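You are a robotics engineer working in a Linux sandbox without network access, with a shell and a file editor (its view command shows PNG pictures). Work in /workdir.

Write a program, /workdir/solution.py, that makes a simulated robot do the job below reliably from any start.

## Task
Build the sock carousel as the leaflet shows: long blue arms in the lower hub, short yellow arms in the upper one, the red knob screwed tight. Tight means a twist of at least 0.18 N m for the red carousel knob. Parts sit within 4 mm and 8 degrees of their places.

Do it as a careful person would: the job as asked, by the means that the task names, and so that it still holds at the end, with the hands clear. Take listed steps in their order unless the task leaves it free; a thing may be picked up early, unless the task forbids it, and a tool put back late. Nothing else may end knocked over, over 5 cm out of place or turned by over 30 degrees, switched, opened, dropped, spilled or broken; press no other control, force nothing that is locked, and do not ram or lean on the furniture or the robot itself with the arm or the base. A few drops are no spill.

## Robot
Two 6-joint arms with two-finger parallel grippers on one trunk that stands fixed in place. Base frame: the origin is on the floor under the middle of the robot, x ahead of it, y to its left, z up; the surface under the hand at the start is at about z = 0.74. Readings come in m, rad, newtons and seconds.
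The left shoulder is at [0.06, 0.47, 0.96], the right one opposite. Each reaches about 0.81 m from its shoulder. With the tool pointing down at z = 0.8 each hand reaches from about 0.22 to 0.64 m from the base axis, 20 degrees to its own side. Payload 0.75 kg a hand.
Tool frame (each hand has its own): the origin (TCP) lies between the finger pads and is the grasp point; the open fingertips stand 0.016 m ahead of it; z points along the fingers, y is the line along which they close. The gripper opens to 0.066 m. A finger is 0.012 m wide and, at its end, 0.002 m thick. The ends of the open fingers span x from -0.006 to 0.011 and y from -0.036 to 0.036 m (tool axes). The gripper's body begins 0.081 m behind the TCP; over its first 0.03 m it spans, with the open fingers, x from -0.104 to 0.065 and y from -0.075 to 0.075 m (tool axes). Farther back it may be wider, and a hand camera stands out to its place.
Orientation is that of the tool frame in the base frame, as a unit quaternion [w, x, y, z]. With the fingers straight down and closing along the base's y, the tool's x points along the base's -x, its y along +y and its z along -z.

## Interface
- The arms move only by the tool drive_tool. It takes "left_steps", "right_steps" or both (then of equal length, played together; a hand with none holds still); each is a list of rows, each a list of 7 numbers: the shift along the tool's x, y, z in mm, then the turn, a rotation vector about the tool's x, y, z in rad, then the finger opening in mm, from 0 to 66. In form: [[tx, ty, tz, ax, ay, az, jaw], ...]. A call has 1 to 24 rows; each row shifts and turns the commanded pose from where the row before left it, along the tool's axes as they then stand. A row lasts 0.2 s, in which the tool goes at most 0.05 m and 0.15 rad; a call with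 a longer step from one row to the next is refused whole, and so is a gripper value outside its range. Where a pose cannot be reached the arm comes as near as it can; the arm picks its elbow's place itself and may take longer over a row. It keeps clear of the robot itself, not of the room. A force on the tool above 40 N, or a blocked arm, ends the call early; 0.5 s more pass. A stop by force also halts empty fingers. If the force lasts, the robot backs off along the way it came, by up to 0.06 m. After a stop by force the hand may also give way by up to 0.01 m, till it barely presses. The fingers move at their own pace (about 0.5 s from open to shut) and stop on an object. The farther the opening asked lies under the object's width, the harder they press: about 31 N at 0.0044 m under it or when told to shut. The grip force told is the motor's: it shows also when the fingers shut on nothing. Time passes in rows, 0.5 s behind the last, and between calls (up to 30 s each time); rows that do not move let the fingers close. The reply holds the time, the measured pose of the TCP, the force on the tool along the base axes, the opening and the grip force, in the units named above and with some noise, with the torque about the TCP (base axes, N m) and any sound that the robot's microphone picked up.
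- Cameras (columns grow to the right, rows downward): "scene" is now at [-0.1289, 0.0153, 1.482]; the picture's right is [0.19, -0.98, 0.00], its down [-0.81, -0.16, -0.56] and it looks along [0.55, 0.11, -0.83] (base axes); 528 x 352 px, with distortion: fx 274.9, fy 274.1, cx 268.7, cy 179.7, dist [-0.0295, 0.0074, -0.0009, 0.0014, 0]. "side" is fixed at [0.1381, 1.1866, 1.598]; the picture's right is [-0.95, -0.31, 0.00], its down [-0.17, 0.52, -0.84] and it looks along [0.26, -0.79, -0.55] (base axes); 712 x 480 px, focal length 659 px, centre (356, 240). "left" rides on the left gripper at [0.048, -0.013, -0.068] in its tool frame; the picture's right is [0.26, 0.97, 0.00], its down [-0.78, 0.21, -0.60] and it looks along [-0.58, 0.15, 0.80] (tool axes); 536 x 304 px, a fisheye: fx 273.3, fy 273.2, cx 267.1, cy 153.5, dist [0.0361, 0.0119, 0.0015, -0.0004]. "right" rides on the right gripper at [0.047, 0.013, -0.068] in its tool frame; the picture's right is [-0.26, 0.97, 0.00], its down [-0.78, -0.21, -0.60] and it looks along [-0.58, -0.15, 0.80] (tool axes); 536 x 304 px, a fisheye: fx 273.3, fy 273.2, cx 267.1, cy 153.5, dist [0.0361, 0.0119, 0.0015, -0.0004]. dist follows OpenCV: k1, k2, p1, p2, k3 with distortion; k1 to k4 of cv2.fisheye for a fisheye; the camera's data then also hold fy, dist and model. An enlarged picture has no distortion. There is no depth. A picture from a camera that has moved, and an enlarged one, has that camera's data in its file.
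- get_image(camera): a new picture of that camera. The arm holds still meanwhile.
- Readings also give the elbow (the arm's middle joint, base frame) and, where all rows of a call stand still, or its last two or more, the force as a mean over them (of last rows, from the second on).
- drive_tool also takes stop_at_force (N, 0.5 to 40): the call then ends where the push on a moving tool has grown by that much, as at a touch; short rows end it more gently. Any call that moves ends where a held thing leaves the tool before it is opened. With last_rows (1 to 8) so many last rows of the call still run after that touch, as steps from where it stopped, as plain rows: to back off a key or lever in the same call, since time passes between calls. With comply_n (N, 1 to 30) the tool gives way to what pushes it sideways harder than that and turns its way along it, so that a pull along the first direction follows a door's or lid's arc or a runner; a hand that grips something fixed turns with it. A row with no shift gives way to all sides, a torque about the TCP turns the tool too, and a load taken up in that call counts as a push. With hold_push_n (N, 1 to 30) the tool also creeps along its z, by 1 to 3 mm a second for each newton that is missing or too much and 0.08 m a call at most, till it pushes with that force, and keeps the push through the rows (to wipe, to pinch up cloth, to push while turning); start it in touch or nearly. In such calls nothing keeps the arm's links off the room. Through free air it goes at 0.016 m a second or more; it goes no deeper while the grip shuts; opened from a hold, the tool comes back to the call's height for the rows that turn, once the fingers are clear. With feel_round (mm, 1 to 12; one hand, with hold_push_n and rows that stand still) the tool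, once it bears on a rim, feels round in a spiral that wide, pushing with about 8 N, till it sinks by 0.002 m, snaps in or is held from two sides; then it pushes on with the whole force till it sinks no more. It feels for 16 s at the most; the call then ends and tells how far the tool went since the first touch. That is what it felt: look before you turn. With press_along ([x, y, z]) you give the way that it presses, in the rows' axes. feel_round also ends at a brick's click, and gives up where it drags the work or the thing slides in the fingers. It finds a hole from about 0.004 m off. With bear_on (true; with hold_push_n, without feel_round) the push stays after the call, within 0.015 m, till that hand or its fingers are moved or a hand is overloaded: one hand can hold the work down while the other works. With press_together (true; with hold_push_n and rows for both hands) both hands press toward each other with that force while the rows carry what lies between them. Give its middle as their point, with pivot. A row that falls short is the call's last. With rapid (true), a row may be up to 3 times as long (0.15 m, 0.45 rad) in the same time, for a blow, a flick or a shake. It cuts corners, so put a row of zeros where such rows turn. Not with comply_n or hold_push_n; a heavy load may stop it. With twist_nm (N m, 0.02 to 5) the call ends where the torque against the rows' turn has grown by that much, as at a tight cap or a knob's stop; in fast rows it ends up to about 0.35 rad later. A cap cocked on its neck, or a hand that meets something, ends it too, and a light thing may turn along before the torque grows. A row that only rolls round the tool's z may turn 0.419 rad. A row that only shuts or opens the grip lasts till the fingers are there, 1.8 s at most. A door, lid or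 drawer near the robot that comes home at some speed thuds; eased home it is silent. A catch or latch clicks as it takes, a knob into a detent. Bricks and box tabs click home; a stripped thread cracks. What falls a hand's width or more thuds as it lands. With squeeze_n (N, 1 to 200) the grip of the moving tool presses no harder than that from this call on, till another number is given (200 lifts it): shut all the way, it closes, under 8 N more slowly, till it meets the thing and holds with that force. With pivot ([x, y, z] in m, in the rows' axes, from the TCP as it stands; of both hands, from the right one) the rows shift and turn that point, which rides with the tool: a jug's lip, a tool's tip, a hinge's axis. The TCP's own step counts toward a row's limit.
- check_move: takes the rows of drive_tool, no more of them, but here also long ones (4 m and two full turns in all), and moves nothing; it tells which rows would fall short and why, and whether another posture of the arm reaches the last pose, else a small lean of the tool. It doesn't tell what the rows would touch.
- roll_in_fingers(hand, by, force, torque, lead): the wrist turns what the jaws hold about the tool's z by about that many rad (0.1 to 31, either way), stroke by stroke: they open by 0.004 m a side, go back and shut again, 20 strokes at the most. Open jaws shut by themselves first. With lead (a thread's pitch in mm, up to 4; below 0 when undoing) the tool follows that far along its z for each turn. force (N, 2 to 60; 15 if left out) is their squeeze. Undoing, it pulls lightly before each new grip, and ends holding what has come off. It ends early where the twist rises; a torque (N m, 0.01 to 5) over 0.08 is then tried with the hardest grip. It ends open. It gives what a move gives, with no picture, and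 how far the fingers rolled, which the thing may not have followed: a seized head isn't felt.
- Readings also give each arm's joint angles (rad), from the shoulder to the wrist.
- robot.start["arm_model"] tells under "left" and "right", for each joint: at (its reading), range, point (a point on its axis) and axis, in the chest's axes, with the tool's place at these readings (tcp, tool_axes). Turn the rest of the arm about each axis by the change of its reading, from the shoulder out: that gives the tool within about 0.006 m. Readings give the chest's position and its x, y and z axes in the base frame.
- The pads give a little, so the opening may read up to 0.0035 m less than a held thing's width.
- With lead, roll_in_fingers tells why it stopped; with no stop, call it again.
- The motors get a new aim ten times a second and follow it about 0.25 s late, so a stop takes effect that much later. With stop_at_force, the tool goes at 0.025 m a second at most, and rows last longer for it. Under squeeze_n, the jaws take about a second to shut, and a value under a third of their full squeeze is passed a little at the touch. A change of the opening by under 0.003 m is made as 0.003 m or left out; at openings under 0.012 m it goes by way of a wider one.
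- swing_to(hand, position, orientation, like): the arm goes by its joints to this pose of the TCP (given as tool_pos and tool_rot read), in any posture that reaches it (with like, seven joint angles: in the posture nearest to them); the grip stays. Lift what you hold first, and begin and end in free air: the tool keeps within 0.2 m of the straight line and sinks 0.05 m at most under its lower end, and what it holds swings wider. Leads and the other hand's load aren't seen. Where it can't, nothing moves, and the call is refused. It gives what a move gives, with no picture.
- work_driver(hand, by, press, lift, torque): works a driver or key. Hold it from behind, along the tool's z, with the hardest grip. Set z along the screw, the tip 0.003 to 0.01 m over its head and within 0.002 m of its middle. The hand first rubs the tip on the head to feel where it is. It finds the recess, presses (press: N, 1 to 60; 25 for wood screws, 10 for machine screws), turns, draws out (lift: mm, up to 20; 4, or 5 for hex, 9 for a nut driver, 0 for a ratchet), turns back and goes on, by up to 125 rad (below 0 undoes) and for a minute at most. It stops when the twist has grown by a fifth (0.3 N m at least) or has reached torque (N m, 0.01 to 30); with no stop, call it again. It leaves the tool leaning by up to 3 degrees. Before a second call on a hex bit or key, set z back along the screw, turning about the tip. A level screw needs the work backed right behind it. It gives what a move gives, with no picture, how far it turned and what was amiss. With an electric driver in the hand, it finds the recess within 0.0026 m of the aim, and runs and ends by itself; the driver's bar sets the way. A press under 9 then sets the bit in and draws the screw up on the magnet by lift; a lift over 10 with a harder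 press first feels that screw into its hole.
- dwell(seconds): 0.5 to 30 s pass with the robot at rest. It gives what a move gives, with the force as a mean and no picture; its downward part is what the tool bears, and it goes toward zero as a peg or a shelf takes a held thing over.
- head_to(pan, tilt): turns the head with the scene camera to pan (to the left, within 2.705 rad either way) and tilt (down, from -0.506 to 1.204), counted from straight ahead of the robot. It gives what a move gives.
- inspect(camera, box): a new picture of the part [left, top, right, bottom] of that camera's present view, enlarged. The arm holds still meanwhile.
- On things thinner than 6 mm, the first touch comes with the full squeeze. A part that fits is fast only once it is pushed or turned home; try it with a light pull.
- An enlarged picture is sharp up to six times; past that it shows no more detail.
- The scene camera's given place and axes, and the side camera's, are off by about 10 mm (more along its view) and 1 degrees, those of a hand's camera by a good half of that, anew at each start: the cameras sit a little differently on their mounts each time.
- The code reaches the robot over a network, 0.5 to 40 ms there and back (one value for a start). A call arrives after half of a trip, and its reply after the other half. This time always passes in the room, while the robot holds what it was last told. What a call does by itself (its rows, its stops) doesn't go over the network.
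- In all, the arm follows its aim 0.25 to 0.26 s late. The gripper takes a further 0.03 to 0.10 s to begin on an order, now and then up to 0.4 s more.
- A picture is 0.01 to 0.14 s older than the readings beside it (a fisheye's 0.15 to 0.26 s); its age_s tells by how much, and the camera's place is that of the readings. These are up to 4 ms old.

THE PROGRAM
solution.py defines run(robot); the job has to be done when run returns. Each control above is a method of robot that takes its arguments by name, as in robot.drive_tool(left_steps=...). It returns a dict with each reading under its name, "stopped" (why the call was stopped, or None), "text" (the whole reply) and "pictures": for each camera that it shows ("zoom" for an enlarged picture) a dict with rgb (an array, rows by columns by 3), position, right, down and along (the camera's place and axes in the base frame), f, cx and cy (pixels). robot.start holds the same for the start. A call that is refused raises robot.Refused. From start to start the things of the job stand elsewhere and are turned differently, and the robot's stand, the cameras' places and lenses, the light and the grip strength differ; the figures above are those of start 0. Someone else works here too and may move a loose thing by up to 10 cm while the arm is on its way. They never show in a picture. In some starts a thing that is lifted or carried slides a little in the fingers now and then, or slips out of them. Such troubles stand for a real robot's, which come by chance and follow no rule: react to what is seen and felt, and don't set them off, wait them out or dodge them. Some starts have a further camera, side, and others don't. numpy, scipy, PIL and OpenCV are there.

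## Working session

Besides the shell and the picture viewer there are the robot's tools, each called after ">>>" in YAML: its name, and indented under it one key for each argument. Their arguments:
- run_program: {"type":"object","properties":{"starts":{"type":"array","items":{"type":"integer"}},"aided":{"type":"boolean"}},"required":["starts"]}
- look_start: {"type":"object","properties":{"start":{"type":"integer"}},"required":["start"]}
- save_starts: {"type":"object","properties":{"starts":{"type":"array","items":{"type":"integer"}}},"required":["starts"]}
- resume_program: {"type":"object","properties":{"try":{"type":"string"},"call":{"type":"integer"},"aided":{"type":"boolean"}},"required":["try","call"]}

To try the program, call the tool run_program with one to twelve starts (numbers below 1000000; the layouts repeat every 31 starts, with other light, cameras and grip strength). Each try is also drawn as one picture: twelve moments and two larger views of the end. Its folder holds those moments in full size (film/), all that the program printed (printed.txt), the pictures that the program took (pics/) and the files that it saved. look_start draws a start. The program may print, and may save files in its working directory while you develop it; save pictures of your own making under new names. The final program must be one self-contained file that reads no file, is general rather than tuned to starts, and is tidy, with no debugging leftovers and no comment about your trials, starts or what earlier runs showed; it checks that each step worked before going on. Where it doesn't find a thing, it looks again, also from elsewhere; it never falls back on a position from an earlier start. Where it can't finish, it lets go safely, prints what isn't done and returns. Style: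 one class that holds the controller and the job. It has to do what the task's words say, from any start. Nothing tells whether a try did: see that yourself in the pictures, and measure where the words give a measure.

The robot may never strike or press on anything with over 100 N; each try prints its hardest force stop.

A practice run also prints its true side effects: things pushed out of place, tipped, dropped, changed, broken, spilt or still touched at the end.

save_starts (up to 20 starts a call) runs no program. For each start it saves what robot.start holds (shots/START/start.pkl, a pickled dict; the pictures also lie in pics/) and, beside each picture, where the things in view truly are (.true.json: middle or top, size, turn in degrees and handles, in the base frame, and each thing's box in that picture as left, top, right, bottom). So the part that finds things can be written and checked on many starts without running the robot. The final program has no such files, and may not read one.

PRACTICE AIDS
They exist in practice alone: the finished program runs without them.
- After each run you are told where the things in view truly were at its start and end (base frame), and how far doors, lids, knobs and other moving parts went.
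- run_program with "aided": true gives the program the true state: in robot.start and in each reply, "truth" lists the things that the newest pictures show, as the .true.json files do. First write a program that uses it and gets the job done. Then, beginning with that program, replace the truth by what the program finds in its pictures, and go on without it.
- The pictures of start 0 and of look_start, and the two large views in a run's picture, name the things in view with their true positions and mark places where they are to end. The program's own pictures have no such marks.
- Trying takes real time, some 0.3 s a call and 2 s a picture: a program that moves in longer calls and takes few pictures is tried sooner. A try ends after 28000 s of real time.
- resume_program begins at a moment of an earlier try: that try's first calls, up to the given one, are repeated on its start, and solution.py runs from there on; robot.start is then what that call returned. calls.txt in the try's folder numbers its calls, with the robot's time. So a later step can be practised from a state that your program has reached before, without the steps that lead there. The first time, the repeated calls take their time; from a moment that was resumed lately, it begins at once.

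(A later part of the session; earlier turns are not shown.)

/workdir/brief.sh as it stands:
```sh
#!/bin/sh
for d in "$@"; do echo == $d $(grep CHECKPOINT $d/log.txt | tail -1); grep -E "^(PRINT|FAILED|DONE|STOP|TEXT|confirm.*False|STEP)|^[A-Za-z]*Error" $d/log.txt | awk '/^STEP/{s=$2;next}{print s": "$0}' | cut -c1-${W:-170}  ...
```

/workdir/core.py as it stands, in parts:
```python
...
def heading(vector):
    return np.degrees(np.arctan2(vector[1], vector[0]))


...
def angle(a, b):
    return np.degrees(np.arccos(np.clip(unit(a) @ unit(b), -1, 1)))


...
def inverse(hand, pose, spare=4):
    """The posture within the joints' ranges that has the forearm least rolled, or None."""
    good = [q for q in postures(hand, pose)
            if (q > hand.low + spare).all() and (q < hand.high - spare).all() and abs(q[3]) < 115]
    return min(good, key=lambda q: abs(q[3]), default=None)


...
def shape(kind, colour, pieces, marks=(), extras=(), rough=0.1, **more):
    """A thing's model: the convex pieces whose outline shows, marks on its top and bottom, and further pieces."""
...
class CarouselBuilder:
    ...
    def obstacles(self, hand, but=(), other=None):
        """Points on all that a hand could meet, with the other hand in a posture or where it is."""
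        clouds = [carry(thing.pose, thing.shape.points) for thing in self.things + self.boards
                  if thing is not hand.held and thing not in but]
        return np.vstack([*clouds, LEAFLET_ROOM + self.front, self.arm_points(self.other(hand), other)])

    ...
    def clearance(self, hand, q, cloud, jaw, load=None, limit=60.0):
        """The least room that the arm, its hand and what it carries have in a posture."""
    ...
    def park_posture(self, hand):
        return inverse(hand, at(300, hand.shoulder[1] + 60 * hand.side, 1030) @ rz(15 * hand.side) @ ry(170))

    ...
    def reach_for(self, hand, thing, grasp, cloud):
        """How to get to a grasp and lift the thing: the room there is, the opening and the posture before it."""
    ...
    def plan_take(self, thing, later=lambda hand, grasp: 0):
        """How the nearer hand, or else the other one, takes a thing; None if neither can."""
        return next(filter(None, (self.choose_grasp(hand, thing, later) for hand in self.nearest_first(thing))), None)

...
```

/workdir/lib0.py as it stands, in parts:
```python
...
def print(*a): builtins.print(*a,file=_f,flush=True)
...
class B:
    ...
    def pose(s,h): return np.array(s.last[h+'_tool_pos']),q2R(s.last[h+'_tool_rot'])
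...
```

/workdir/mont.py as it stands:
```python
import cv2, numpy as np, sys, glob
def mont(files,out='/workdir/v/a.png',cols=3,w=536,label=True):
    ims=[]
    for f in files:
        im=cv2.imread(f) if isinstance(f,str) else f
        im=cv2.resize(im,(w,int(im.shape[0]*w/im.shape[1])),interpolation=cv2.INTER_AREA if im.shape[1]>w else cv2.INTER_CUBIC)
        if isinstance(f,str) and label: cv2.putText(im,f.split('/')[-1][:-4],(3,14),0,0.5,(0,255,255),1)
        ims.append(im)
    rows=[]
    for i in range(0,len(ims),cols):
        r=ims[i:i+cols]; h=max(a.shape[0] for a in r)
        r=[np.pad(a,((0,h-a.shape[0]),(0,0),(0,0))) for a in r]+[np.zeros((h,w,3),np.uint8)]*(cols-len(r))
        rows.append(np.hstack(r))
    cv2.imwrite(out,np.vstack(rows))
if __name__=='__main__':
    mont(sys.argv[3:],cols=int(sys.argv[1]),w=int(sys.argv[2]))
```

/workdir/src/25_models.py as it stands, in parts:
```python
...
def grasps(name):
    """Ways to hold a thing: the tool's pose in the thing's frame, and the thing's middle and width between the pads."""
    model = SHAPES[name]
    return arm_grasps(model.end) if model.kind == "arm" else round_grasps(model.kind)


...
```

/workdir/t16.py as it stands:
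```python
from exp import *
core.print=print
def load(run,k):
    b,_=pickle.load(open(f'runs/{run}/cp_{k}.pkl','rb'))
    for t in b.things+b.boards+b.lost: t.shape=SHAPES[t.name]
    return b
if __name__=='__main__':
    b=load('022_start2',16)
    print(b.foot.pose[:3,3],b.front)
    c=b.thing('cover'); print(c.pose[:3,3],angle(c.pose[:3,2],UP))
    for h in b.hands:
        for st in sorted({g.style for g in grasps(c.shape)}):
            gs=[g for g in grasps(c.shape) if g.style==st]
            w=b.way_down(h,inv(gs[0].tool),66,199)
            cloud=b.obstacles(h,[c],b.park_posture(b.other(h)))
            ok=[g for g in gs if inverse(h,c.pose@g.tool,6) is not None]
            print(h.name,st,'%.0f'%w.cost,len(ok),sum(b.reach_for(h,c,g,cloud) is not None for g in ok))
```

```bash
cd /workdir && N=14 W=150 ./brief.sh runs/027*; sed -n '/STEP 19/,$p' runs/027_start22/log.txt | grep -v "creep\|glide" | cut -c1-210 | head -60
```

```text
== runs/027_start22 CHECKPOINT 20 call 1501 t 1910.6 real 4506 cpu 296 mem 319
0: PRINT Setback: the blue hub is no longer in its place. ['prepare', 'calibrate_all', 'calibrate_on']
19: STOP drive_tool stopped in row 13 (right hand): the torque grew by the amount asked; the commanded pose is now the measured one
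19: TEXT 1467 drive_tool stopped in row 13 (right hand): the torque grew by the amount asked; the commanded pose is now the measured one
20: DONE
== runs/027_start24 CHECKPOINT 15 call 1592 t 1942.2 real 4206 cpu 278 mem 326
2: PRINT Setback: the foot is no longer in its place. ['slide_foot', 'take', 'glance']
2: PRINT Setback: the foot is no longer in its place. ['slide_foot', 'take', 'glance']
3: PRINT Setback: the post does not go in. ['add_round', 'onto_rod', 'enter']
5: PRINT Setback: a straight move is out of reach. ['add_arm', 'fetch', 'pick_up', 'glide']
6: PRINT Setback: the blue arm was missed. ['add_arm', 'fetch', 'pick_up', 'take']
6: PRINT Setback: the blue arm is not where it was. ['add_arm', 'fetch', 'examine_or_miss', 'miss']
8: PRINT Setback: the blue arm does not go in. ['add_arm', 'insert', 'enter']
9: PRINT Setback: the blue arm does not go in. ['add_arm', 'insert', 'enter']
13: PRINT Setback: the yellow arm was missed. ['add_arm', 'fetch', 'pick_up', 'take']
16: PRINT Setback: the yellow arm is not where it was. ['add_arm', 'fetch', 'examine_or_miss', 'miss']
16: PRINT Setback: the yellow arm cannot be taken. ['add_arm', 'fetch', 'pick_up']
16: PRINT Setback: the yellow arm cannot be taken. ['add_arm', 'fetch', 'pick_up']
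16: PRINT Setback: the yellow arm cannot be taken. ['add_arm', 'fetch', 'pick_up']
16: FAILED Traceback (most recent call last):
== runs/027_start49 CHECKPOINT 11 call 740 t 909.8 real 2134 cpu 164 mem 409
9: PRINT Setback: the blue arm is no longer in its place. ['add_arm', 'fetch', 'pick_up', 'take', 'glance']
12: PRINT Setback: the yellow arm was missed. ['add_arm', 'fetch', 'hand_over', 'take']
12: PRINT Setback: the yellow arm cannot be handed over. ['add_arm', 'fetch', 'hand_over', 'meeting']
12: TEXT 826 drive_tool heard: thud
12: PRINT Setback: the yellow arm is not where it was. ['add_arm', 'fetch', 'examine_or_miss', 'miss']
12: PRINT Setback: the yellow arm cannot be taken. ['add_arm', 'fetch', 'pick_up']
12: FAILED Traceback (most recent call last):
12: RuntimeError: too many setbacks
== runs/027_start65 CHECKPOINT 13 call 974 t 1211.8 real 2805 cpu 224 mem 308
11: PRINT Setback: the yellow hub cannot be taken the right way. ['add_round', 'onto_rod', 'fetch']
13: PRINT Setback: the yellow arm is no longer in its place. ['add_arm', 'fetch', 'hand_over', 'take', 'glance']
14: PRINT Setback: the yellow arm cannot be handed over. ['add_arm', 'fetch', 'hand_over', 'meeting']
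14: TEXT 1003 drive_tool heard: thud, thud, thud
14: PRINT Setback: the yellow arm does not go in. ['add_arm', 'insert', 'enter']
14: PRINT Setback: the yellow arm is not where it was. ['add_arm', 'fetch', 'examine_or_miss', 'miss']
14: PRINT Setback: the yellow arm is nowhere to be seen. ['recover', 'find_again']
14: FAILED Traceback (most recent call last):
14: RuntimeError: too many setbacks
== runs/027_start66 CHECKPOINT 18 call 1304 t 1647.0 real 3653 cpu 308 mem 302
0: PRINT Setback: the blue hub is no longer in its place. ['prepare', 'calibrate_all', 'calibrate_on']
10: TEXT 764 drive_tool right hand out of reach, approached as far as the arm can: row 1 (row 1: the arm can't take that pose from this posture; short
13: PRINT Setback: the yellow arm was missed. ['add_arm', 'fetch', 'hand_over', 'take']
19: PRINT Setback: the knob does not go in. ['run_knob_down', 'set_knob', 'onto_rod', 'enter']
19: TEXT 1548 drive_tool heard: thud
19: confirm knob False
19: PRINT Setback: the knob is not in its place. ['run_knob_down', 'set_knob', 'leave_in_place', 'miss']
19: confirm knob False
19: PRINT Setback: the knob cannot be taken. ['run_knob_down', 'set_knob', 'onto_rod', 'fetch', 'pick_up']
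19: PRINT Setback: the knob cannot be taken. ['run_knob_down', 'set_knob', 'onto_rod', 'fetch', 'pick_up']
19: FAILED Traceback (most recent call last):
19: RuntimeError: too many setbacks
== runs/027_start67 CHECKPOINT 18 call 1382 t 1769.2 real 4371 cpu 313 mem 324
8: PRINT Setback: the blue arm does not go in. ['add_arm', 'insert', 'enter']
13: PRINT Setback: the yellow arm cannot be taken over. ['add_arm', 'fetch', 'hand_over']
19: TEXT 1490 drive_tool heard: thud
19: confirm knob False
19: PRINT Setback: the knob is not in its place. ['run_knob_down', 'set_knob', 'leave_in_place', 'miss']
19: confirm knob False
19: PRINT Setback: the knob cannot be taken. ['run_knob_down', 'set_knob', 'onto_rod', 'fetch', 'pick_up']
19: PRINT Setback: the knob cannot be taken. ['run_knob_down', 'set_knob', 'onto_rod', 'fetch', 'pick_up']
19: PRINT Setback: the knob cannot be taken. ['run_knob_down', 'set_knob', 'onto_rod', 'fetch', 'pick_up']
19: FAILED Traceback (most recent call last):
19: RuntimeError: too many setbacks
== runs/027_start69 CHECKPOINT 7 call 541 t 714.4 real 1588 cpu 149 mem 306
8: PRINT Setback: the blue arm cannot be taken. ['add_arm', 'fetch', 'pick_up']
8: PRINT Setback: the blue arm cannot be taken. ['add_arm', 'fetch', 'pick_up']
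8: PRINT Setback: the blue arm cannot be taken. ['add_arm', 'fetch', 'pick_up']
8: PRINT Setback: the blue arm cannot be taken. ['add_arm', 'fetch', 'pick_up']
8: FAILED Traceback (most recent call last):
8: RuntimeError: too many setbacks
== runs/027_start72 CHECKPOINT 0 call 109 t 147.5 real 395 cpu 64 mem 306
1: PRINT Setback: no place to put the yellow arm down. ['make_room', 'put_down']
1: PRINT Setback: no place to put the yellow arm down. ['recover', 'empty_hands', 'put_down']
1: PRINT Setback: no place to put the yellow arm down. ['recover', 'empty_hands', 'put_down']
1: PRINT Setback: no place to put the yellow arm down. ['recover', 'empty_hands', 'put_down']
1: FAILED Traceback (most recent call last):
1: RuntimeError: too many setbacks
== runs/027_start75 CHECKPOINT 20 call 1835 t 2275.8 real 5441 cpu 337 mem 340
8: PRINT Setback: it found no way there; nothing moved. ['add_arm', 'insert', 'enter', 'align', 'watch', 'travel', 'leg', 'leg', 'leg', 'leg', 'swing'
14: PRINT Setback: the yellow arm was missed. ['add_arm', 'fetch', 'pick_up', 'take']
19: TEXT 1588 drive_tool heard: thud, thud
19: confirm knob False
19: PRINT Setback: the knob is not in its place. ['run_knob_down', 'set_knob', 'leave_in_place', 'miss']
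19: confirm knob False
19: STOP drive_tool stopped in row 13 (left hand): the torque grew by the amount asked; the commanded pose is now the measured one
19: TEXT 1805 drive_tool stopped in row 13 (left hand): the torque grew by the amount asked; the commanded pose is now the measured one
20: DONE
STEP 19 screwing the knob on
 examine 223 knob 0.84 [568.6 136.8 751.6] hd -0 tilt 1
plan knob [569. 137. 752.] None 1.6s
 locate 225 knob 0.70 54 [568.9  137.03 751.56] [ 0.3   0.27 -0.    0.    0.    0.01]
  jaw left (0, 200) 28.6 21.7 [ 0.5 -0.8  0. ]
 grip 226 [ 1.9 -0.9  2.1  0.5  0.2 -0. ]
 sink False 7.5 of 15.0 extra calls -1
PUT knob [466. 460. 744.] tilt 1
 examine 227 knob 0.92 [464.3 460.5 742.8] hd -0 tilt 0
plan knob [464. 461. 743.] ('left', 'left', (20, 50, 6), (20, 50, 6), 'room 8.0 cost 6', array([ -2.,  41., 131.,  -3., -41.,   1.])) 0.1s
 locate 229 knob 0.96 118 [463.02 459.7  742.82] [-1.25 -0.83  0.01  0.   -0.   -0.03]
  jaw left (0, 200) 28.6 22.4 [ 0.5 -0.   0. ]
 grip 230 [ 0.8 -0.1 -0.4 -0.2 -0.  -0.2]
enter left knob cost=5.0 q=[-56.  52.  38.  -5.  41.   7.] fall=0 low=[-56.  52.  44.  -6.  34.   8.]
 observe [231] True 0.98 0.72 [0.88] part [-0.2  0.2 -0.1  0.2  1.6  0. ] work [-3.8  7.   4.2] [-0.  0.  0.] cam [-5.5  0.5  4.5] sep 0 tip [ 8.7  0.1 19.1]
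 observe [232, 233] True 1.00 0.63 [0.82 0.86] part [ 0.1 -0.   0.  -0.  -0.9 -0. ] work [-2.2 -8.3  3.5] [-0. -0.  0.] cam [-5.4  1.1  6. ] [ 1.1 -2.7  3.2] sep 66 tip [-7.6  6.7  9.2]
 sink True 6.7 of 7.3 extra calls 0
 sink True 4.5 of 4.0 extra calls 0
 height 234 knob 7.0 [1.   0.64] cam [-4.5 -1.8  4.4]
confirm knob True
 locate 235 knob 0.60 29 [ 445.9  -110.92  976.21] [ 0.46  8.48 -0.08 -0.   -0.   -0.01]
 grip 236 [0. 0. 0. 0. 0. 0.]
  jaw right (0,) 28.5 22.0 [-0.3  0.7  1.2]
 roll (330, 4) q6 164.6 [ 440.4 -116.4 1000.8] F [1.5, -0.2, 9.5] T [0.18, -0.18, 0.07] w 28.5
 grip 237 [ 0.  0. -0.  0.  0.  0.]
  jaw right (0,) 28.6 21.8 [-0.2  0.2 -0.1]
 roll (330, 4) q6 164.1 [ 440.5 -116.5  999.2] F [6.2, 4.0, 16.7] T [-0.22, 0.23, 0.07] w 28.6
 grip 238 [0. 0. 0. 0. 0. 0.]
  jaw right (0,) 28.5 21.8 [-0.4  1.2  0.1]
 roll (330, 4) q6 163.9 [ 440.5 -116.2  997. ] F [-2.8, -2.2, 6.8] T [0.12, -0.38, 0.04] w 28.6
 grip 239 [ 0.  0. -0.  0.  0.  0.]
  jaw right (0,) 28.6 21.4 [0.1 0.1 0.1]
 roll (330, 4) q6 164.8 [ 440.3 -117.   997.1] F [-6.0, -7.0, 1.2] T [0.12, -0.38, 0.05] w 28.6
 grip 240 [0. 0. 0. 0. 0. 0.]
  jaw right (0,) 28.5 22.1 [ 0.   0.  -0.1]
 roll (330, 4) q6 164.7 [ 439.9 -116.9  995.9] F [-1.0, -3.5, 1.8] T [-0.25, -0.24, 0.02] w 28.6
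 grip 241 [ 0.  0. -0.  0.  0.  0.]
  jaw right (0,) 28.6 22.1 [0.2 0.7 0. ]
 roll (330, 4) q6 164.2 [ 441.5 -115.4  996.4] F [-3.6, -2.2, 6.9] T [0.02, -0.35, 0.09] w 28.6
 grip 242 [0. 0. 0. 0. 0. 0.]
  jaw right (0,) 28.5 22.3 [-0.4  0.4  1.3]
STOP drive_tool stopped in row 13 (right hand): the torque grew by the amount asked; the commanded pose is now the measured one
TEXT 1467 drive_tool stopped in row 13 (right hand): the torque grew by the amount asked; the commanded pose is now the measured one
 roll (330, 4) q6 46.6 [ 445.2 -122.   995.5] F [3.0, 4.0, 2.1] T [-0.29, 0.26, -0.05] w 28.6
 height 243 knob 0.3 [0.7  0.92] cam [-1.7  5.9  6.5]
confirm knob True
CHECKPOINT 19 call 1473 t 1885.2 real 4429 cpu 296 mem 319
STEP 20 tightening the knob
 locate 244 knob 0.51 3 [ 442.29 -119.88  969.5 ] [ 6.42  0.88  0.2   0.   -0.   -0.04]
 grip 245 [ 0.  -1.3 -5.2 -0.1 -0.1 -0. ]
  jaw right (0,) 28.6 21.9 [-0.3  0.1  1.2]
 roll (4, 16) q6 -161.0 [ 441.  -120.8  992.4] F [3.6, 3.2, 8.5] T [-0.19, 0.09, 0.06] w 28.6
 roll (4, 16) q6 -157.0 [ 441.  -121.   992.4] F [5.8, 4.5, 13.7] T [-0.34, 0.29, 0.12] w 28.6
 roll (4, 16) q6 -153.7 [ 441.2 -121.1  992.3] F [6.5, 4.2, 15.7] T [-0.34, 0.17, 0.26] w 28.6
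 roll (4, 16) q6 -149.3 [ 441.8 -121.3  991.7] F [6.8, 4.5, 16.5] T [-0.26, 0.26, 0.23] w 28.8
 roll (4, 16) q6 -145.6 [ 442.2 -121.4  991.3] F [7.0, 4.2, 17.3] T [-0.33, 0.21, 0.22] w 28.6
 roll (4, 16) q6 -141.7 [ 442.2 -121.3  990.7] F [6.5, 4.6, 16.3] T [-0.21, 0.24, 0.25] w 28.6
 roll (4, 16) q6 -137.9 [ 442.3 -121.4  990.3] F [6.6, 4.3, 17.5] T [-0.4, 0.17, 0.31] w 28.6
 roll (4, 16) q6 -133.2 [ 443.1 -122.   989.7] F [7.6, 3.5, 17.7] T [-0.3, 0.24, 0.16] w 28.6
 roll (4, 16) q6 -129.6 [ 443.7 -122.2  989.2] F [8.7, 5.5, 19.0] T [-0.31, 0.28, 0.26] w 28.5
```

```bash
cd /workdir && sed -n '/STEP 20/,$p' runs/027_start22/log.txt | grep -v "creep\|glide" | cut -c1-130 | tail -n +12 | head -24; echo; sed -n '/STEP 20/,$p' runs/027_start75/log.txt | grep -v "creep\|glide" | cut -c1-130 | head -30; for s in 66 67; do echo == $s; sed -n '/STEP 19/,$p' runs/027_start$s/log.txt | grep  "observe\|enter\|sink\|grip" | cut -c1-230 | head -14; done
```

```text
 roll (4, 16) q6 -133.2 [ 443.1 -122.   989.7] F [7.6, 3.5, 17.7] T [-0.3, 0.24, 0.16] w 28.6
 roll (4, 16) q6 -129.6 [ 443.7 -122.2  989.2] F [8.7, 5.5, 19.0] T [-0.31, 0.28, 0.26] w 28.5
 roll (4, 16) q6 -126.1 [ 443.9 -122.4  989.2] F [-1.3, -4.4, 10.9] T [-0.1, -0.16, 0.31] w 28.5
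 roll (4, 16) q6 -121.9 [ 444.6 -122.7  989. ] F [7.7, 4.5, 21.8] T [-0.35, 0.24, 0.32] w 28.5
 height 246 knob -0.1 [0.77 0.92] cam [-3.4  5.5  6.3]
confirm knob True
CHECKPOINT 20 call 1501 t 1910.6 real 4506 cpu 296 mem 319
DONE

STEP 20 tightening the knob
 locate 310 knob 0.59 27 [376.85  54.43 961.76] [ 1.36  5.19  0.01 -0.   -0.    0.02]
 grip 311 [1.5 0.6 3.3 0.  0.1 0. ]
  jaw left (0,) 28.5 32.5 [-0.   0.   0.9]
 roll (4, 16) q6 -161.8 [377.8  53.3 994. ] F [2.9, -5.3, 11.3] T [0.29, 0.36, 0.22] w 28.5
 roll (4, 16) q6 -157.3 [378.   53.3 993.8] F [2.3, -4.1, 15.9] T [0.4, 0.43, 0.17] w 28.5
 roll (4, 16) q6 -153.9 [378.   53.  993.7] F [1.8, -4.7, 16.6] T [0.26, 0.45, 0.29] w 28.5
 roll (4, 16) q6 -150.4 [377.9  52.6 993.7] F [3.1, -6.3, 17.2] T [0.21, 0.39, 0.39] w 28.5
 height 312 knob -0.1 [0.83 0.91] cam [-11.3  -8.   -3.5]
confirm knob True
CHECKPOINT 20 call 1835 t 2275.8 real 5441 cpu 337 mem 340
DONE
== 66
 grip 216 [-0.1  0.5  0.3 -0.4  0.2  0. ]
enter left knob cost=1.0 q=[-43.  25.  69.  -1.  61.   2.] fall=0 low=[-43.  27.  75.  -1.  54.   2.]
 observe [217] False 0.98 0.48 [0.79] part [ 0.7  0.8 -0.5  3.3 -1.   0. ] work [ 4.  -0.2  1.9] [0. 0. 0.] cam [-2.6  1.7 -0.2] sep 0 tip [ 1.7  0.3 22.1]
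 observe [218] True 0.98 0.56 [0.81] part [ 0.4 -0.1 -0.3  0.8 -0.3  0. ] work [-1.5  4.   5. ] [ 0. -0. -0.] cam [0.1 1.6 1.2] sep 0 tip [-1.5 -3.8 16.2]
 observe [219, 220] False 0.95 0.46 [0.8  0.73] part [ 0.   0.   0.2  0.3 -0.1  0. ] work [-1.5 -5.3  1.5] [0. 0. 0.] cam [-0.3  1.8  2.1] [-3.4  0.4  2.1] sep 66 tip [ 0.7  1.2 11.7]
 observe [221] True 0.97 0.57 [0.81] part [ 0.   0.   0.2  0.1 -0.  -0. ] work [2.  3.4 3. ] [-0. -0.  0.] cam [0.1 1.3 1.1] sep 0 tip [-2.9  1.6  9.6]
 grip 223 [-0.4  0.1  0.5 -1.1  0.2  0. ]
 observe [224] True 1.00 0.80 [0.95] part [ 0.1 -1.1  0.3 -3.   0.9  0. ] work [-2.8 -8.9 -5.3] [-0.  0.  0.] cam [ 1.2 -2.5  1.7] sep 0 tip [ 8.9  0.4 34.9]
 observe [225, 226] True 0.92 0.62 [0.83 0.81] part [ 0.2  0.8  0.1  2.2 -0.6  0. ] work [-9.2  0.5 -0.9] [-0.  0.  0.] cam [ 1.2 -1.4 -1.8] [-2.6 -0.   1.4] sep 103 tip [ 3.5 -6.8  8.1]
 sink False -1.8 of 5.9 extra calls 9
 grip 227 [-0.1 -0.1  0.2  0.   0.3  0. ]
 observe [228] False 0.94 0.51 [0.79] part [ 0.4  0.3  0.2  2.  -0.9  0. ] work [-11.3   1.6  -1.2] [ 0.  0. -0.] cam [-1.4  0.9  1.4] sep 0 tip [-1.2 -0.4 29.2]
 observe [229] False 0.88 0.35 [0.67] part [ 0.4 -0.1 -0.2  0.  -0.4  0. ] work [-7.4 14.3  2.8] [0. 0. 0.] cam [-0.1 -0.7  0.7] sep 0 tip [-1.  -0.9 30.9]
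 observe [230] False 0.98 0.43 [0.79] part [ 0.5  0.6  0.1  2.9 -1.1  0. ] work [-12.8   1.8  -0.8] [ 0. -0. -0.] cam [-1.1  1.3  1.6] sep 0 tip [-1.  -0.1 32.8]
== 67
 grip 249 [0.2 0.5 0.8 0.  0.2 0.1]
enter left knob cost=1.0 q=[-41.  26.  69.  -2.  60.   4.] fall=0 low=[-41.  27.  75.  -2.  53.   5.]
 observe [250] True 1.00 0.71 [0.89] part [ 0.1 -0.3 -0.   0.3 -0.5  0. ] work [-6.4  1.7  1.6] [-0.  0. -0.] cam [-6.5 -0.   2.6] sep 0 tip [ 0.2 -5.8 20.9]
 observe [251, 252] True 0.96 0.73 [0.79 0.95] part [-0.3 -0.5  0.  -1.5  0.9  0. ] work [ 6.5 -4.4  0.4] [ 0. -0. -0.] cam [-7.   0.3  2.4] [ 0.6 -1.1  1.9] sep 67 tip [ 2.2  6.8 12.4]
 sink False 4.5 of 8.0 extra calls 9
 grip 253 [ 0.2  0.6  0.4  0.5 -0.1 -0. ]
 observe [254] True 1.00 0.72 [0.88] part [ 0.1 -0.1  0.  -0.1 -0.1 -0. ] work [ 0.2 -1.4 -0. ] [-0. -0. -0.] cam [-0.1 -3.2  1.7] sep 0 tip [ 0.7  1.  28.1]
 observe [255, 256] True 0.96 0.66 [0.88 0.82] part [-0.2 -0.3  0.3  0.1 -0.  -0. ] work [-1.3  0.1  0.4] [-0. -0. -0.] cam [-0.2 -3.1  1.5] [-7.4 -2.2  4.1] sep 99 tip [ 0.9  0.3 10.5]
 sink False 1.5 of 4.8 extra calls 9
 grip 257 [ 0.4  0.4  0.4  0.3 -0.1 -0.1]
 observe [258] False 0.97 0.44 [0.81] part [ 0.5  0.6  0.4  1.5 -1.   0. ] work [ 3.7 -5.5 -4.5] [ 0. -0.  0.] cam [-5.7  0.1  4.1] sep 0 tip [-1.8 -0.3 29.3]
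 observe [259] True 0.96 0.54 [0.78] part [ 0.1 -0.1  0.3  0.5 -0.4  0. ] work [3.3 4.1 4.2] [-0.  0. -0.] cam [-2.1 -0.8  3. ] sep 0 tip [-7.2  1.1 26.9]
 observe [260, 261] True 0.93 0.63 [0.83 0.81] part [-0. -0.  0.  0. -0. -0.] work [ 2.  -7.3 -0.8] [-0.  0. -0.] cam [-1.9 -0.3  1.4] [-6.6 -1.6  2.4] sep 58 tip [6.1 3.7 7.9]
 sink True 7.1 of 6.8 extra calls 0
```

```bash
cd /workdir && cat t23.py; for s in 24 75; do echo == $s; grep -B12 "was missed\|straight move is out" runs/027_start$s/log.txt | grep -v "^ examine\|CHECK\|STEP" | cut -c1-190 | tail -42; done
```

```text
from t16 import *
import glob
ims=[]
for d in sorted(glob.glob('runs/02[247]_start*')):
    try: b=load(d[5:],'0'); s=pickle.load(open(d+'/scene.pkl','rb'))
    except Exception as e: continue
    shot=unpack(s); shot.pose=b.eye; shot.screens=s['screens']
    view=plan_view([shot],[unexplained(shot,[])],'white',TABLE)
    x=PLAN[:,0,0]-b.front[0]; prof=np.median(view[(x>20)&(x<400)],0); y=PLAN[0,:,1]-b.front[1]
    ok=y[prof>-0.3]
    print(d,b.front.round(),'edges',ok.min().round(),ok.max().round(),'boards',[(t.pose[:2,3]-b.front[:2]).round() for t in b.boards],'parts y',np.round([min(carry(t.pose,t.shape.corners)[:,1].min() for t in b.things)-b.front[1],max(carry(t.pose,t.shape.corners)[:,1].max() for t in b.things)-b.front[1]]))
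    if '027' in d: ims.append(sample(shot.rgb,pixels(shot,PLAN+TABLE*UP))[::-1,::-1,::-1])
cv2.imwrite('v/a.png',np.vstack([np.hstack(ims[i:i+3]) for i in (0,3,6)]))
== 24
plan blue arm [507. 237. 778.] ('left', 'left', (46, 4.7, 15, 0, b'\x00\x00\x00\x00\x00\x00\xf0?\x00\x00\x00\x00\x00\x00\x00\x00\x00\x00\x00\x00\x00\x00\x00\x00\x00\x00\x00\x00\x00\x00\x00\x
 locate 77 arm 0.92 135 [508.41 236.04 778.08] [ 1.26 -1.18 -0.09  0.   -0.01  0.19]
  glide left [559. 237. 815.] miss [-2.9  0.9 -2.4] [-0.3  0.9 -0. ] q [-22.  74.  23.  -9.  95. -21.] F [5.1, -1.6, 1.8] w 27.9
  creep [-3.1  0.9 -7.4] cmd [-3.3 -0.1  4.4] -> [ 5.4 -1.1  7.7] F [19.2, -7.5, -2.9]
  creep [ 5.4 -1.1  6.7] cmd [ 4.4  2.5 -4.8] -> [ 1.  -1.   0.8] F [-13.2, 5.7, -0.2]
  creep [ 1.  -1.  -7.2] cmd [ 0.5 -3.9 -7.9] -> [-3.3  1.2 -6.3] F [-15.1, 7.5, 1.2]
  creep [-3.3  1.2 -7.3] cmd [-2.7  1.   4.6] -> [ 0.7  0.2 -0.3] F [13.9, -6.2, -1.1]
  creep [ 0.7  0.2 -7.3] cmd [  0.4   3.2 -12.1] -> [ 4.2 -2.9  8.2] F [13.5, -5.7, -2.2]
  creep [ 4.2 -2.9  7.2] cmd [ 5.6 -6.6 12. ] -> [ -9.6   4.3 -28.4] F [-23.0, 9.9, 2.3]
  creep [ -9.6   4.3 -28.4] cmd [-4.1  5.7 -9.3] -> [ 4.3 -0.6  9.3] F [20.3, -9.3, -4.2]
  creep [ 4.3 -0.6  9.3] cmd [ 3.3 -0.1  3. ] -> [-1.2  0.2 -3.7] F [-12.6, 4.9, -1.1]
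  jaw left (0, 200) 6.7 33.7 [ 2.9 -0.4  6.4]
PRINT Setback: a straight move is out of reach. ['add_arm', 'fetch', 'pick_up', 'glide']
--
  jaw left (0,) 0.0 23.0 [ 0.2 -0.1  0.8]
  glide left [378.  48. 875.] miss [ 0.  -0.4  0.4] [ 0.  -0.1  0. ] q [-53.  39.  78.   0.  43.  -1.] F [2.0, -2.7, 2.6] w 0.0
  glide left [477.  73. 909.] miss [ 0.3 -0.3 -0.3] [-0.1 -0.  -0.3] q [-42.  46.  59.  -4.  56.  13.] F [-0.3, 0.6, -4.0] w 0.0
 find_turn 93 [0.8  0.95] [0.2 1.8]
 turned -35.7
 locate 95 arm 0.93 135 [506.36 277.05 777.66] [ 0.68 -0.7  -0.05  0.   -0.01  0.08]
  glide left [557. 278. 815.] miss [ 3.1 -0.8  3.3] [ 0.3 -1.   0.1] q [-18.  69.  35.  -8.  91. -16.] F [-16.5, 5.3, 1.5] w 27.9
  creep [ 3.3 -0.8 -1.7] cmd [ 5.  -0.1  1.8] -> [-2.7  0.7 -4.1] F [-17.5, 6.0, 0.6]
  creep [-2.7  0.7 -5.1] cmd [-3.6 -1.7 -1.2] -> [-0.9  1.6 -0.6] F [7.9, -2.8, 1.1]
  creep [-0.9  1.6 -8.6] cmd [ -0.4   4.4 -10.4] -> [ 2.8 -0.9  5.8] F [10.7, -4.2, 1.1]
  creep [ 2.8 -0.9  4.8] cmd [ 5.4 -2.1  9.4] -> [-3.6  0.5 -9.6] F [-17.4, 6.4, 1.5]
  glide left [556. 279. 835.] miss [ 1.3 -0.5 -0.3] [0.1 0.1 0.1] q [-18.  66.  35.  -8.  92. -17.] F [16.5, -5.8, -3.3] w 27.9
PRINT Setback: the blue arm was missed. ['add_arm', 'fetch', 'pick_up', 'take']
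--
  jaw right (0,) 0.0 26.1 [ 0.7 -0.6  0.5]
  glide right [389. -96. 952.] miss [ 1.   0.7 -0.6] [-0.   0.  -0.1] q [49. 28. 80. -1. 52.  3.] F [1.2, 2.9, 3.4] w 0.0
  glide right [ 470. -127.  989.] miss [ 0.4 -0.2 -1.2] [0.1 0.1 0.1] q [39. 34. 63.  3. 63. -9.] F [-1.3, -0.5, -6.6] w 0.0
 find_turn 227 [0.88 0.97] [0.5 0.3]
 turned 51.6
 locate 229 arm 0.83 99 [ 511.83 -277.01  773.  ] [ 1.38 -0.82 -0.    0.   -0.    0.51]
  glide right [ 551. -276.  811.] miss [1.2 1.5 1.7] [ 0.4  0.2 -0.1] q [  20.   69.   35.    4.   91. -162.] F [-1.8, -0.9, 2.0] w 27.9
  creep [ 1.2  1.6 -3.3] cmd [2.9 3.6 0.9] -> [-1.5 -1.9 -0. ] F [-12.1, -6.1, 1.0]
  creep [-1.5 -1.9 -1. ] cmd [-0.4 -6.3  8.7] -> [-0.5  1.7  0.6] F [13.2, 5.3, -0.8]
  creep [-0.5  1.7 -7.4] cmd [ -3.1   5.6 -16.7] -> [2.3 0.1 3.1] F [9.9, 2.7, 0.8]
  creep [2.3 0.1 2.1] cmd [ 5.9 -3.4  2.9] -> [-1.9 -0.2 -4.7] F [-17.9, -5.9, 0.8]
  glide right [ 549. -276.  831.] miss [0.9 1.2 3.3] [0.3 0.3 0.1] q [  20.   67.   34.    5.   93. -161.] F [14.0, 5.5, -2.6] w 27.9
PRINT Setback: the yellow arm was missed. ['add_arm', 'fetch', 'pick_up', 'take']
== 75
 find_turn 169 [0.84 0.95 0.94] [71.9  0.4 71.8]
 turned 31.2
 locate 171 arm 0.99 124 [ 513.73 -201.7   773.86] [ 0.13 -0.07  0.   -0.   -0.   -0.02]
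  glide right [ 557. -205.  809.] miss [-2.3 -1.  -1.9] [ 0.   0.5 -0.1] q [16. 72. 35. 37. 84.  0.] F [-4.2, -1.9, 1.9] w 20.5
  creep [-2.4 -1.1 -6.9] cmd [-2.9 -2.2 -1.7] -> [2.9 0.8 4.2] F [11.3, 4.0, -0.4]
  creep [2.9 0.8 3.2] cmd [ 2.4  0.6 -1.6] -> [1.2 0.5 1.4] F [-14.7, -4.6, 1.1]
  creep [ 1.2  0.5 -6.6] cmd [ 0.9  3.2 -8. ] -> [-1.5 -0.1 -2.1] F [-16.7, -5.3, 2.5]
  creep [-1.5 -0.1 -3.1] cmd [-2.2 -0.2  2. ] -> [0.  0.2 0.5] F [11.1, 1.9, -0.8]
  creep [ 0.   0.2 -6.5] cmd [ -2.2  -0.3 -13.7] -> [ 1.5 -2.3  0.6] F [12.0, 2.7, 4.9]
  creep [ 1.5 -2.3 -0.4] cmd [ 3.6 -4.9 -0.9] -> [ 0.9 -1.1 -0.3] F [-17.2, -2.6, 3.3]
  jaw right (0, 200) 10.6 33.0 [ 0.5 -0.9 -0.3]
  glide right [ 557. -205.  829.] miss [0.9 0.8 2.1] [ 0.   0.2 -0.1] q [16. 70. 36. 37. 85.  1.] F [1.6, 0.5, -4.3] w 20.9
PRINT Setback: the yellow arm was missed. ['add_arm', 'fetch', 'pick_up', 'take']
```

```bash
cd /workdir && cat > t24.py <<'E'
from t16 import *
b=load('027_start69',7)
print(b.front,b.site,[t.pose[:3,3].round() for t in b.boards])
for t in b.things:
    if not t.fitted: print(t.name,t.pose[:3,3].round(),'hd %.0f'%heading(t.pose[:3,0]),'tilt %.0f'%angle(t.pose[:3,2],UP),'%.2f'%t.match, [int(norm(t.pose[:3,3]-h.shoulder)) for h in b.hands], t.shape.kind=='arm' and bool(b.plan_take(t)))
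E
python3 t24.py; sed -n '/STEP 8/,$p' runs/027_start69/log.txt | grep "examine\|plan" | cut -c1-120 | head; ls runs/027_start69/*.jpg | tail -4
```

```text
[352.    69.74 740.  ] [433.   112.   739.49] [array([554., 349., 737.]), array([ 570., -229.,  737.])]
blue arm [592. 453. 768.] hd -91 tilt 11 0.88 [566, 1082] False
blue arm [633. 556. 741.] hd -35 tilt 88 0.97 [619, 1195] False
yellow hub [ 507. -213.  746.] hd 28 tilt 1 1.00 [843, 558] False
cover [ 482. -338.  747.] hd -1 tilt 1 0.87 [936, 491] False
spool [ 384. -185.  740.] hd 1 tilt 1 0.84 [763, 484] False
yellow arm [ 571. -229.  772.] hd -4 tilt 2 0.95 [886, 595] True
yellow arm [ 565. -309.  773.] hd -4 tilt 1 0.98 [947, 562] True
yellow arm [ 627. -345.  766.] hd -169 tilt 3 1.00 [1011, 612] True
yellow arm [ 393. -261.  745.] hd -11 tilt 90 0.98 [831, 448] True
yellow arm [ 553. -107.  750.] hd -5 tilt 102 0.92 [787, 647] True
knob [462. 400. 748.] hd 0 tilt 1 0.89 [460, 981] False
 examine 88 blue arm 0.93 [590.7 453.4 768.9] hd -91 tilt 4
plan blue arm [591. 453. 769.] None 17.5s
 examine 93 blue arm 0.92 [590.7 453.3 769. ] hd -91 tilt 4
plan blue arm [591. 453. 769.] None 18.3s
 examine 98 blue arm 0.92 [590.7 453.3 768.9] hd -91 tilt 4
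plan blue arm [591. 453. 769.] None 18.1s
 examine 103 blue arm 0.91 [590.7 453.3 768.9] hd -91 tilt 4
plan blue arm [591. 453. 769.] None 18.2s
runs/027_start69/101_turn.jpg
runs/027_start69/102_turn.jpg
runs/027_start69/103_exam.jpg
runs/027_start69/104_exam.jpg
```

```bash
cd /workdir/runs/027_start69 && python3 ../../mont.py 2 700 103_exam.jpg 104_exam.jpg
```

```text
(no output)
```

View /workdir/v/a.png

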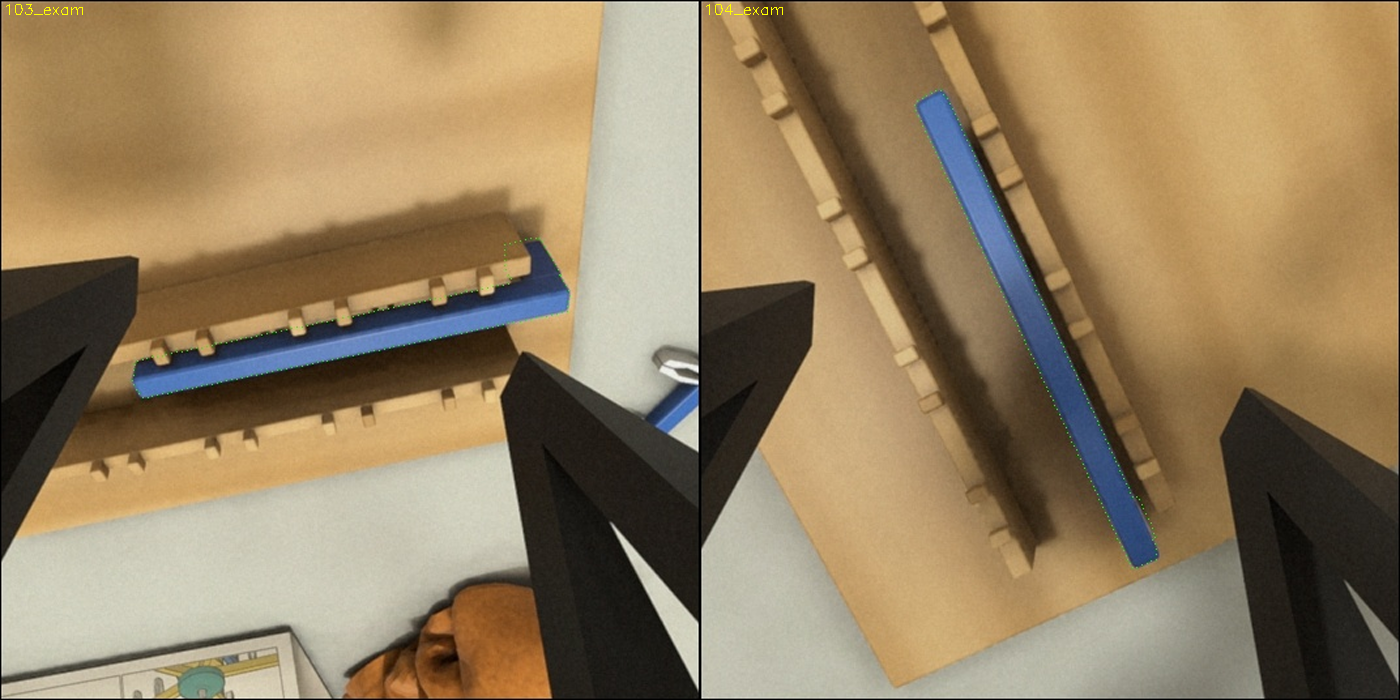

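```bash
cd /workdir && cat > t24.py <<'E'
from t16 import *
b=load('027_start69',7)
arms=[t for t in b.things if not t.fitted and t.name=='blue arm']
h=b.left
for t in arms:
    cloud=b.obstacles(h,[t],b.park_posture(b.right)); res=[]
    for g in grasps(t.name):
        q=inverse(h,t.pose@g.tool,6)
        if q is not None:
            res.append((min(b.clearance(h,q,cloud,g.width+s,None,8) for s in (0,5,13)),b.clearance(h,q,cloud,g.width+5,None,8),g,q))
    res.sort(key=lambda r:-r[0]); print(t.pose[:3,3].round(),len(res))
    for r in res[:12]: print('%.1f %.1f'%r[:2],r[2].style[:4],r[2].style[5],r[2].cost,r[3].round(),(t.pose@r[2].tool)[:3,2].round(2),bool(b.reach_for(h,t,r[2],cloud)))
print(h.low,h.high,h.upper,h.fore,h.tool,h.shoulder)
E
python3 t24.py
```

```text
[592. 453. 768.] 1414
-0.8 0.4 (46, 4.7, 0, 0) -11 20.0 [-6. 68. 40. -2. 81. 85.] [-0.16 -0.01 -0.99] False
-0.8 1.0 (46, 4.7, -15, 0) -11 20.0 [ -1.  68.  42. -16.  80.  93.] [-0.16 -0.27 -0.95] False
-0.8 1.0 (46, 4.7, -15, 180) -11 20.0 [ -0.  68.  43. -16.  80. -86.] [-0.16 -0.27 -0.95] False
-0.8 0.4 (46, 4.7, 0, 180) -11 20.0 [ -6.  68.  41.  -1.  81. -95.] [-0.16 -0.01 -0.99] False
-0.8 -0.8 (46, 4.7, -30, 180) -11 20.0 [  5.  70.  43. -30.  81. -78.] [-0.15 -0.51 -0.85] False
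-0.9 0.9 (85, 4.7, 0, 0) -11 20.0 [-10.  69.  38.  -2.  82.  81.] [-0.16 -0.01 -0.99] False
-0.9 0.9 (85, 4.7, 0, 180) -11 20.0 [-10.  69.  38.  -2.  82. -98.] [-0.16 -0.01 -0.99] False
-0.9 0.8 (38, 4.7, 15, 180) -11 20.0 [ -11.   70.   38.   13.   84. -101.] [-0.15  0.25 -0.96] False
-1.0 0.5 (38, 4.7, 30, 0) -11 20.0 [-16.  74.  33.  26.  90.  73.] [-0.13  0.49 -0.86] False
-1.0 -0.8 (46, 4.7, -30, 0) -11 20.0 [  4.  69.  43. -30.  81. 101.] [-0.15 -0.51 -0.85] False
-1.0 1.1 (38, 4.7, 15, 0) -11 20.0 [-11.  70.  38.  13.  84.  79.] [-0.15  0.25 -0.96] False
-1.1 -0.2 (100, 4.7, 0, 180) -11 20.0 [ -11.   70.   37.   -2.   83. -100.] [-0.16 -0.01 -0.99] False
[633. 556. 741.] 252
-1.3 -1.2 (22, 4.7, -45, 0) -18.964466094067262 2.0 [ 19.  63.  69. -67.  37. 107.] [ 0.59 -0.38 -0.71] False
-1.3 -1.2 (22, 4.7, -30, 0) -16.866025403784437 2.0 [ 15.  64.  60. -34.  40.  73.] [ 0.42 -0.26 -0.87] False
-1.3 -1.2 (22, 4.7, -30, 180) -16.866025403784437 2.0 [  15.   63.   61.  -34.   40. -106.] [ 0.42 -0.26 -0.87] False
-1.3 -1.2 (22, 4.7, -15, 0) -15.15347929977709 2.0 [ 11.  69.  45. -11.  55.  51.] [ 0.23 -0.12 -0.97] False
-1.3 -1.2 (22, 4.7, -15, 180) -15.15347929977709 2.0 [  11.   68.   47.  -11.   54. -128.] [ 0.23 -0.12 -0.97] False
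-1.3 -1.2 (29, 4.7, -45, 0) -18.964466094067262 2.0 [ 19.  64.  67. -66.  37. 105.] [ 0.59 -0.38 -0.71] False
-1.4 -1.2 (29, 4.7, -30, 180) -16.866025403784437 2.0 [  15.   64.   59.  -34.   40. -107.] [ 0.42 -0.26 -0.87] False
-1.4 -1.2 (29, 4.7, -30, 0) -16.866025403784437 2.0 [ 14.  64.  58. -33.  41.  72.] [ 0.42 -0.26 -0.87] False
-1.4 -1.2 (29, 4.7, -15, 0) -15.15347929977709 2.0 [ 10.  70.  43. -11.  56.  50.] [ 0.23 -0.12 -0.97] False
-1.4 -1.2 (29, 4.7, -15, 180) -15.15347929977709 2.0 [  11.   69.   44.  -11.   55. -129.] [ 0.23 -0.12 -0.97] False
-1.4 -1.3 (22, 4.7, -45, 0) -18.964466094067262 0.0 [ 19.  63.  70. -67.  37. 107.] [ 0.59 -0.38 -0.71] False
-1.4 -1.3 (22, 4.7, -30, 0) -16.866025403784437 0.0 [ 15.  63.  61. -34.  39.  74.] [ 0.42 -0.26 -0.87] False
[-175.01  -92.79   16.   -174.96 -105.04 -175.06] [174.99  81.21 166.79 175.04 125.96 174.94] 305.83927151364975 300.0809724057825 199.71827657978642 [ 59.9 470.1 960.1]
```

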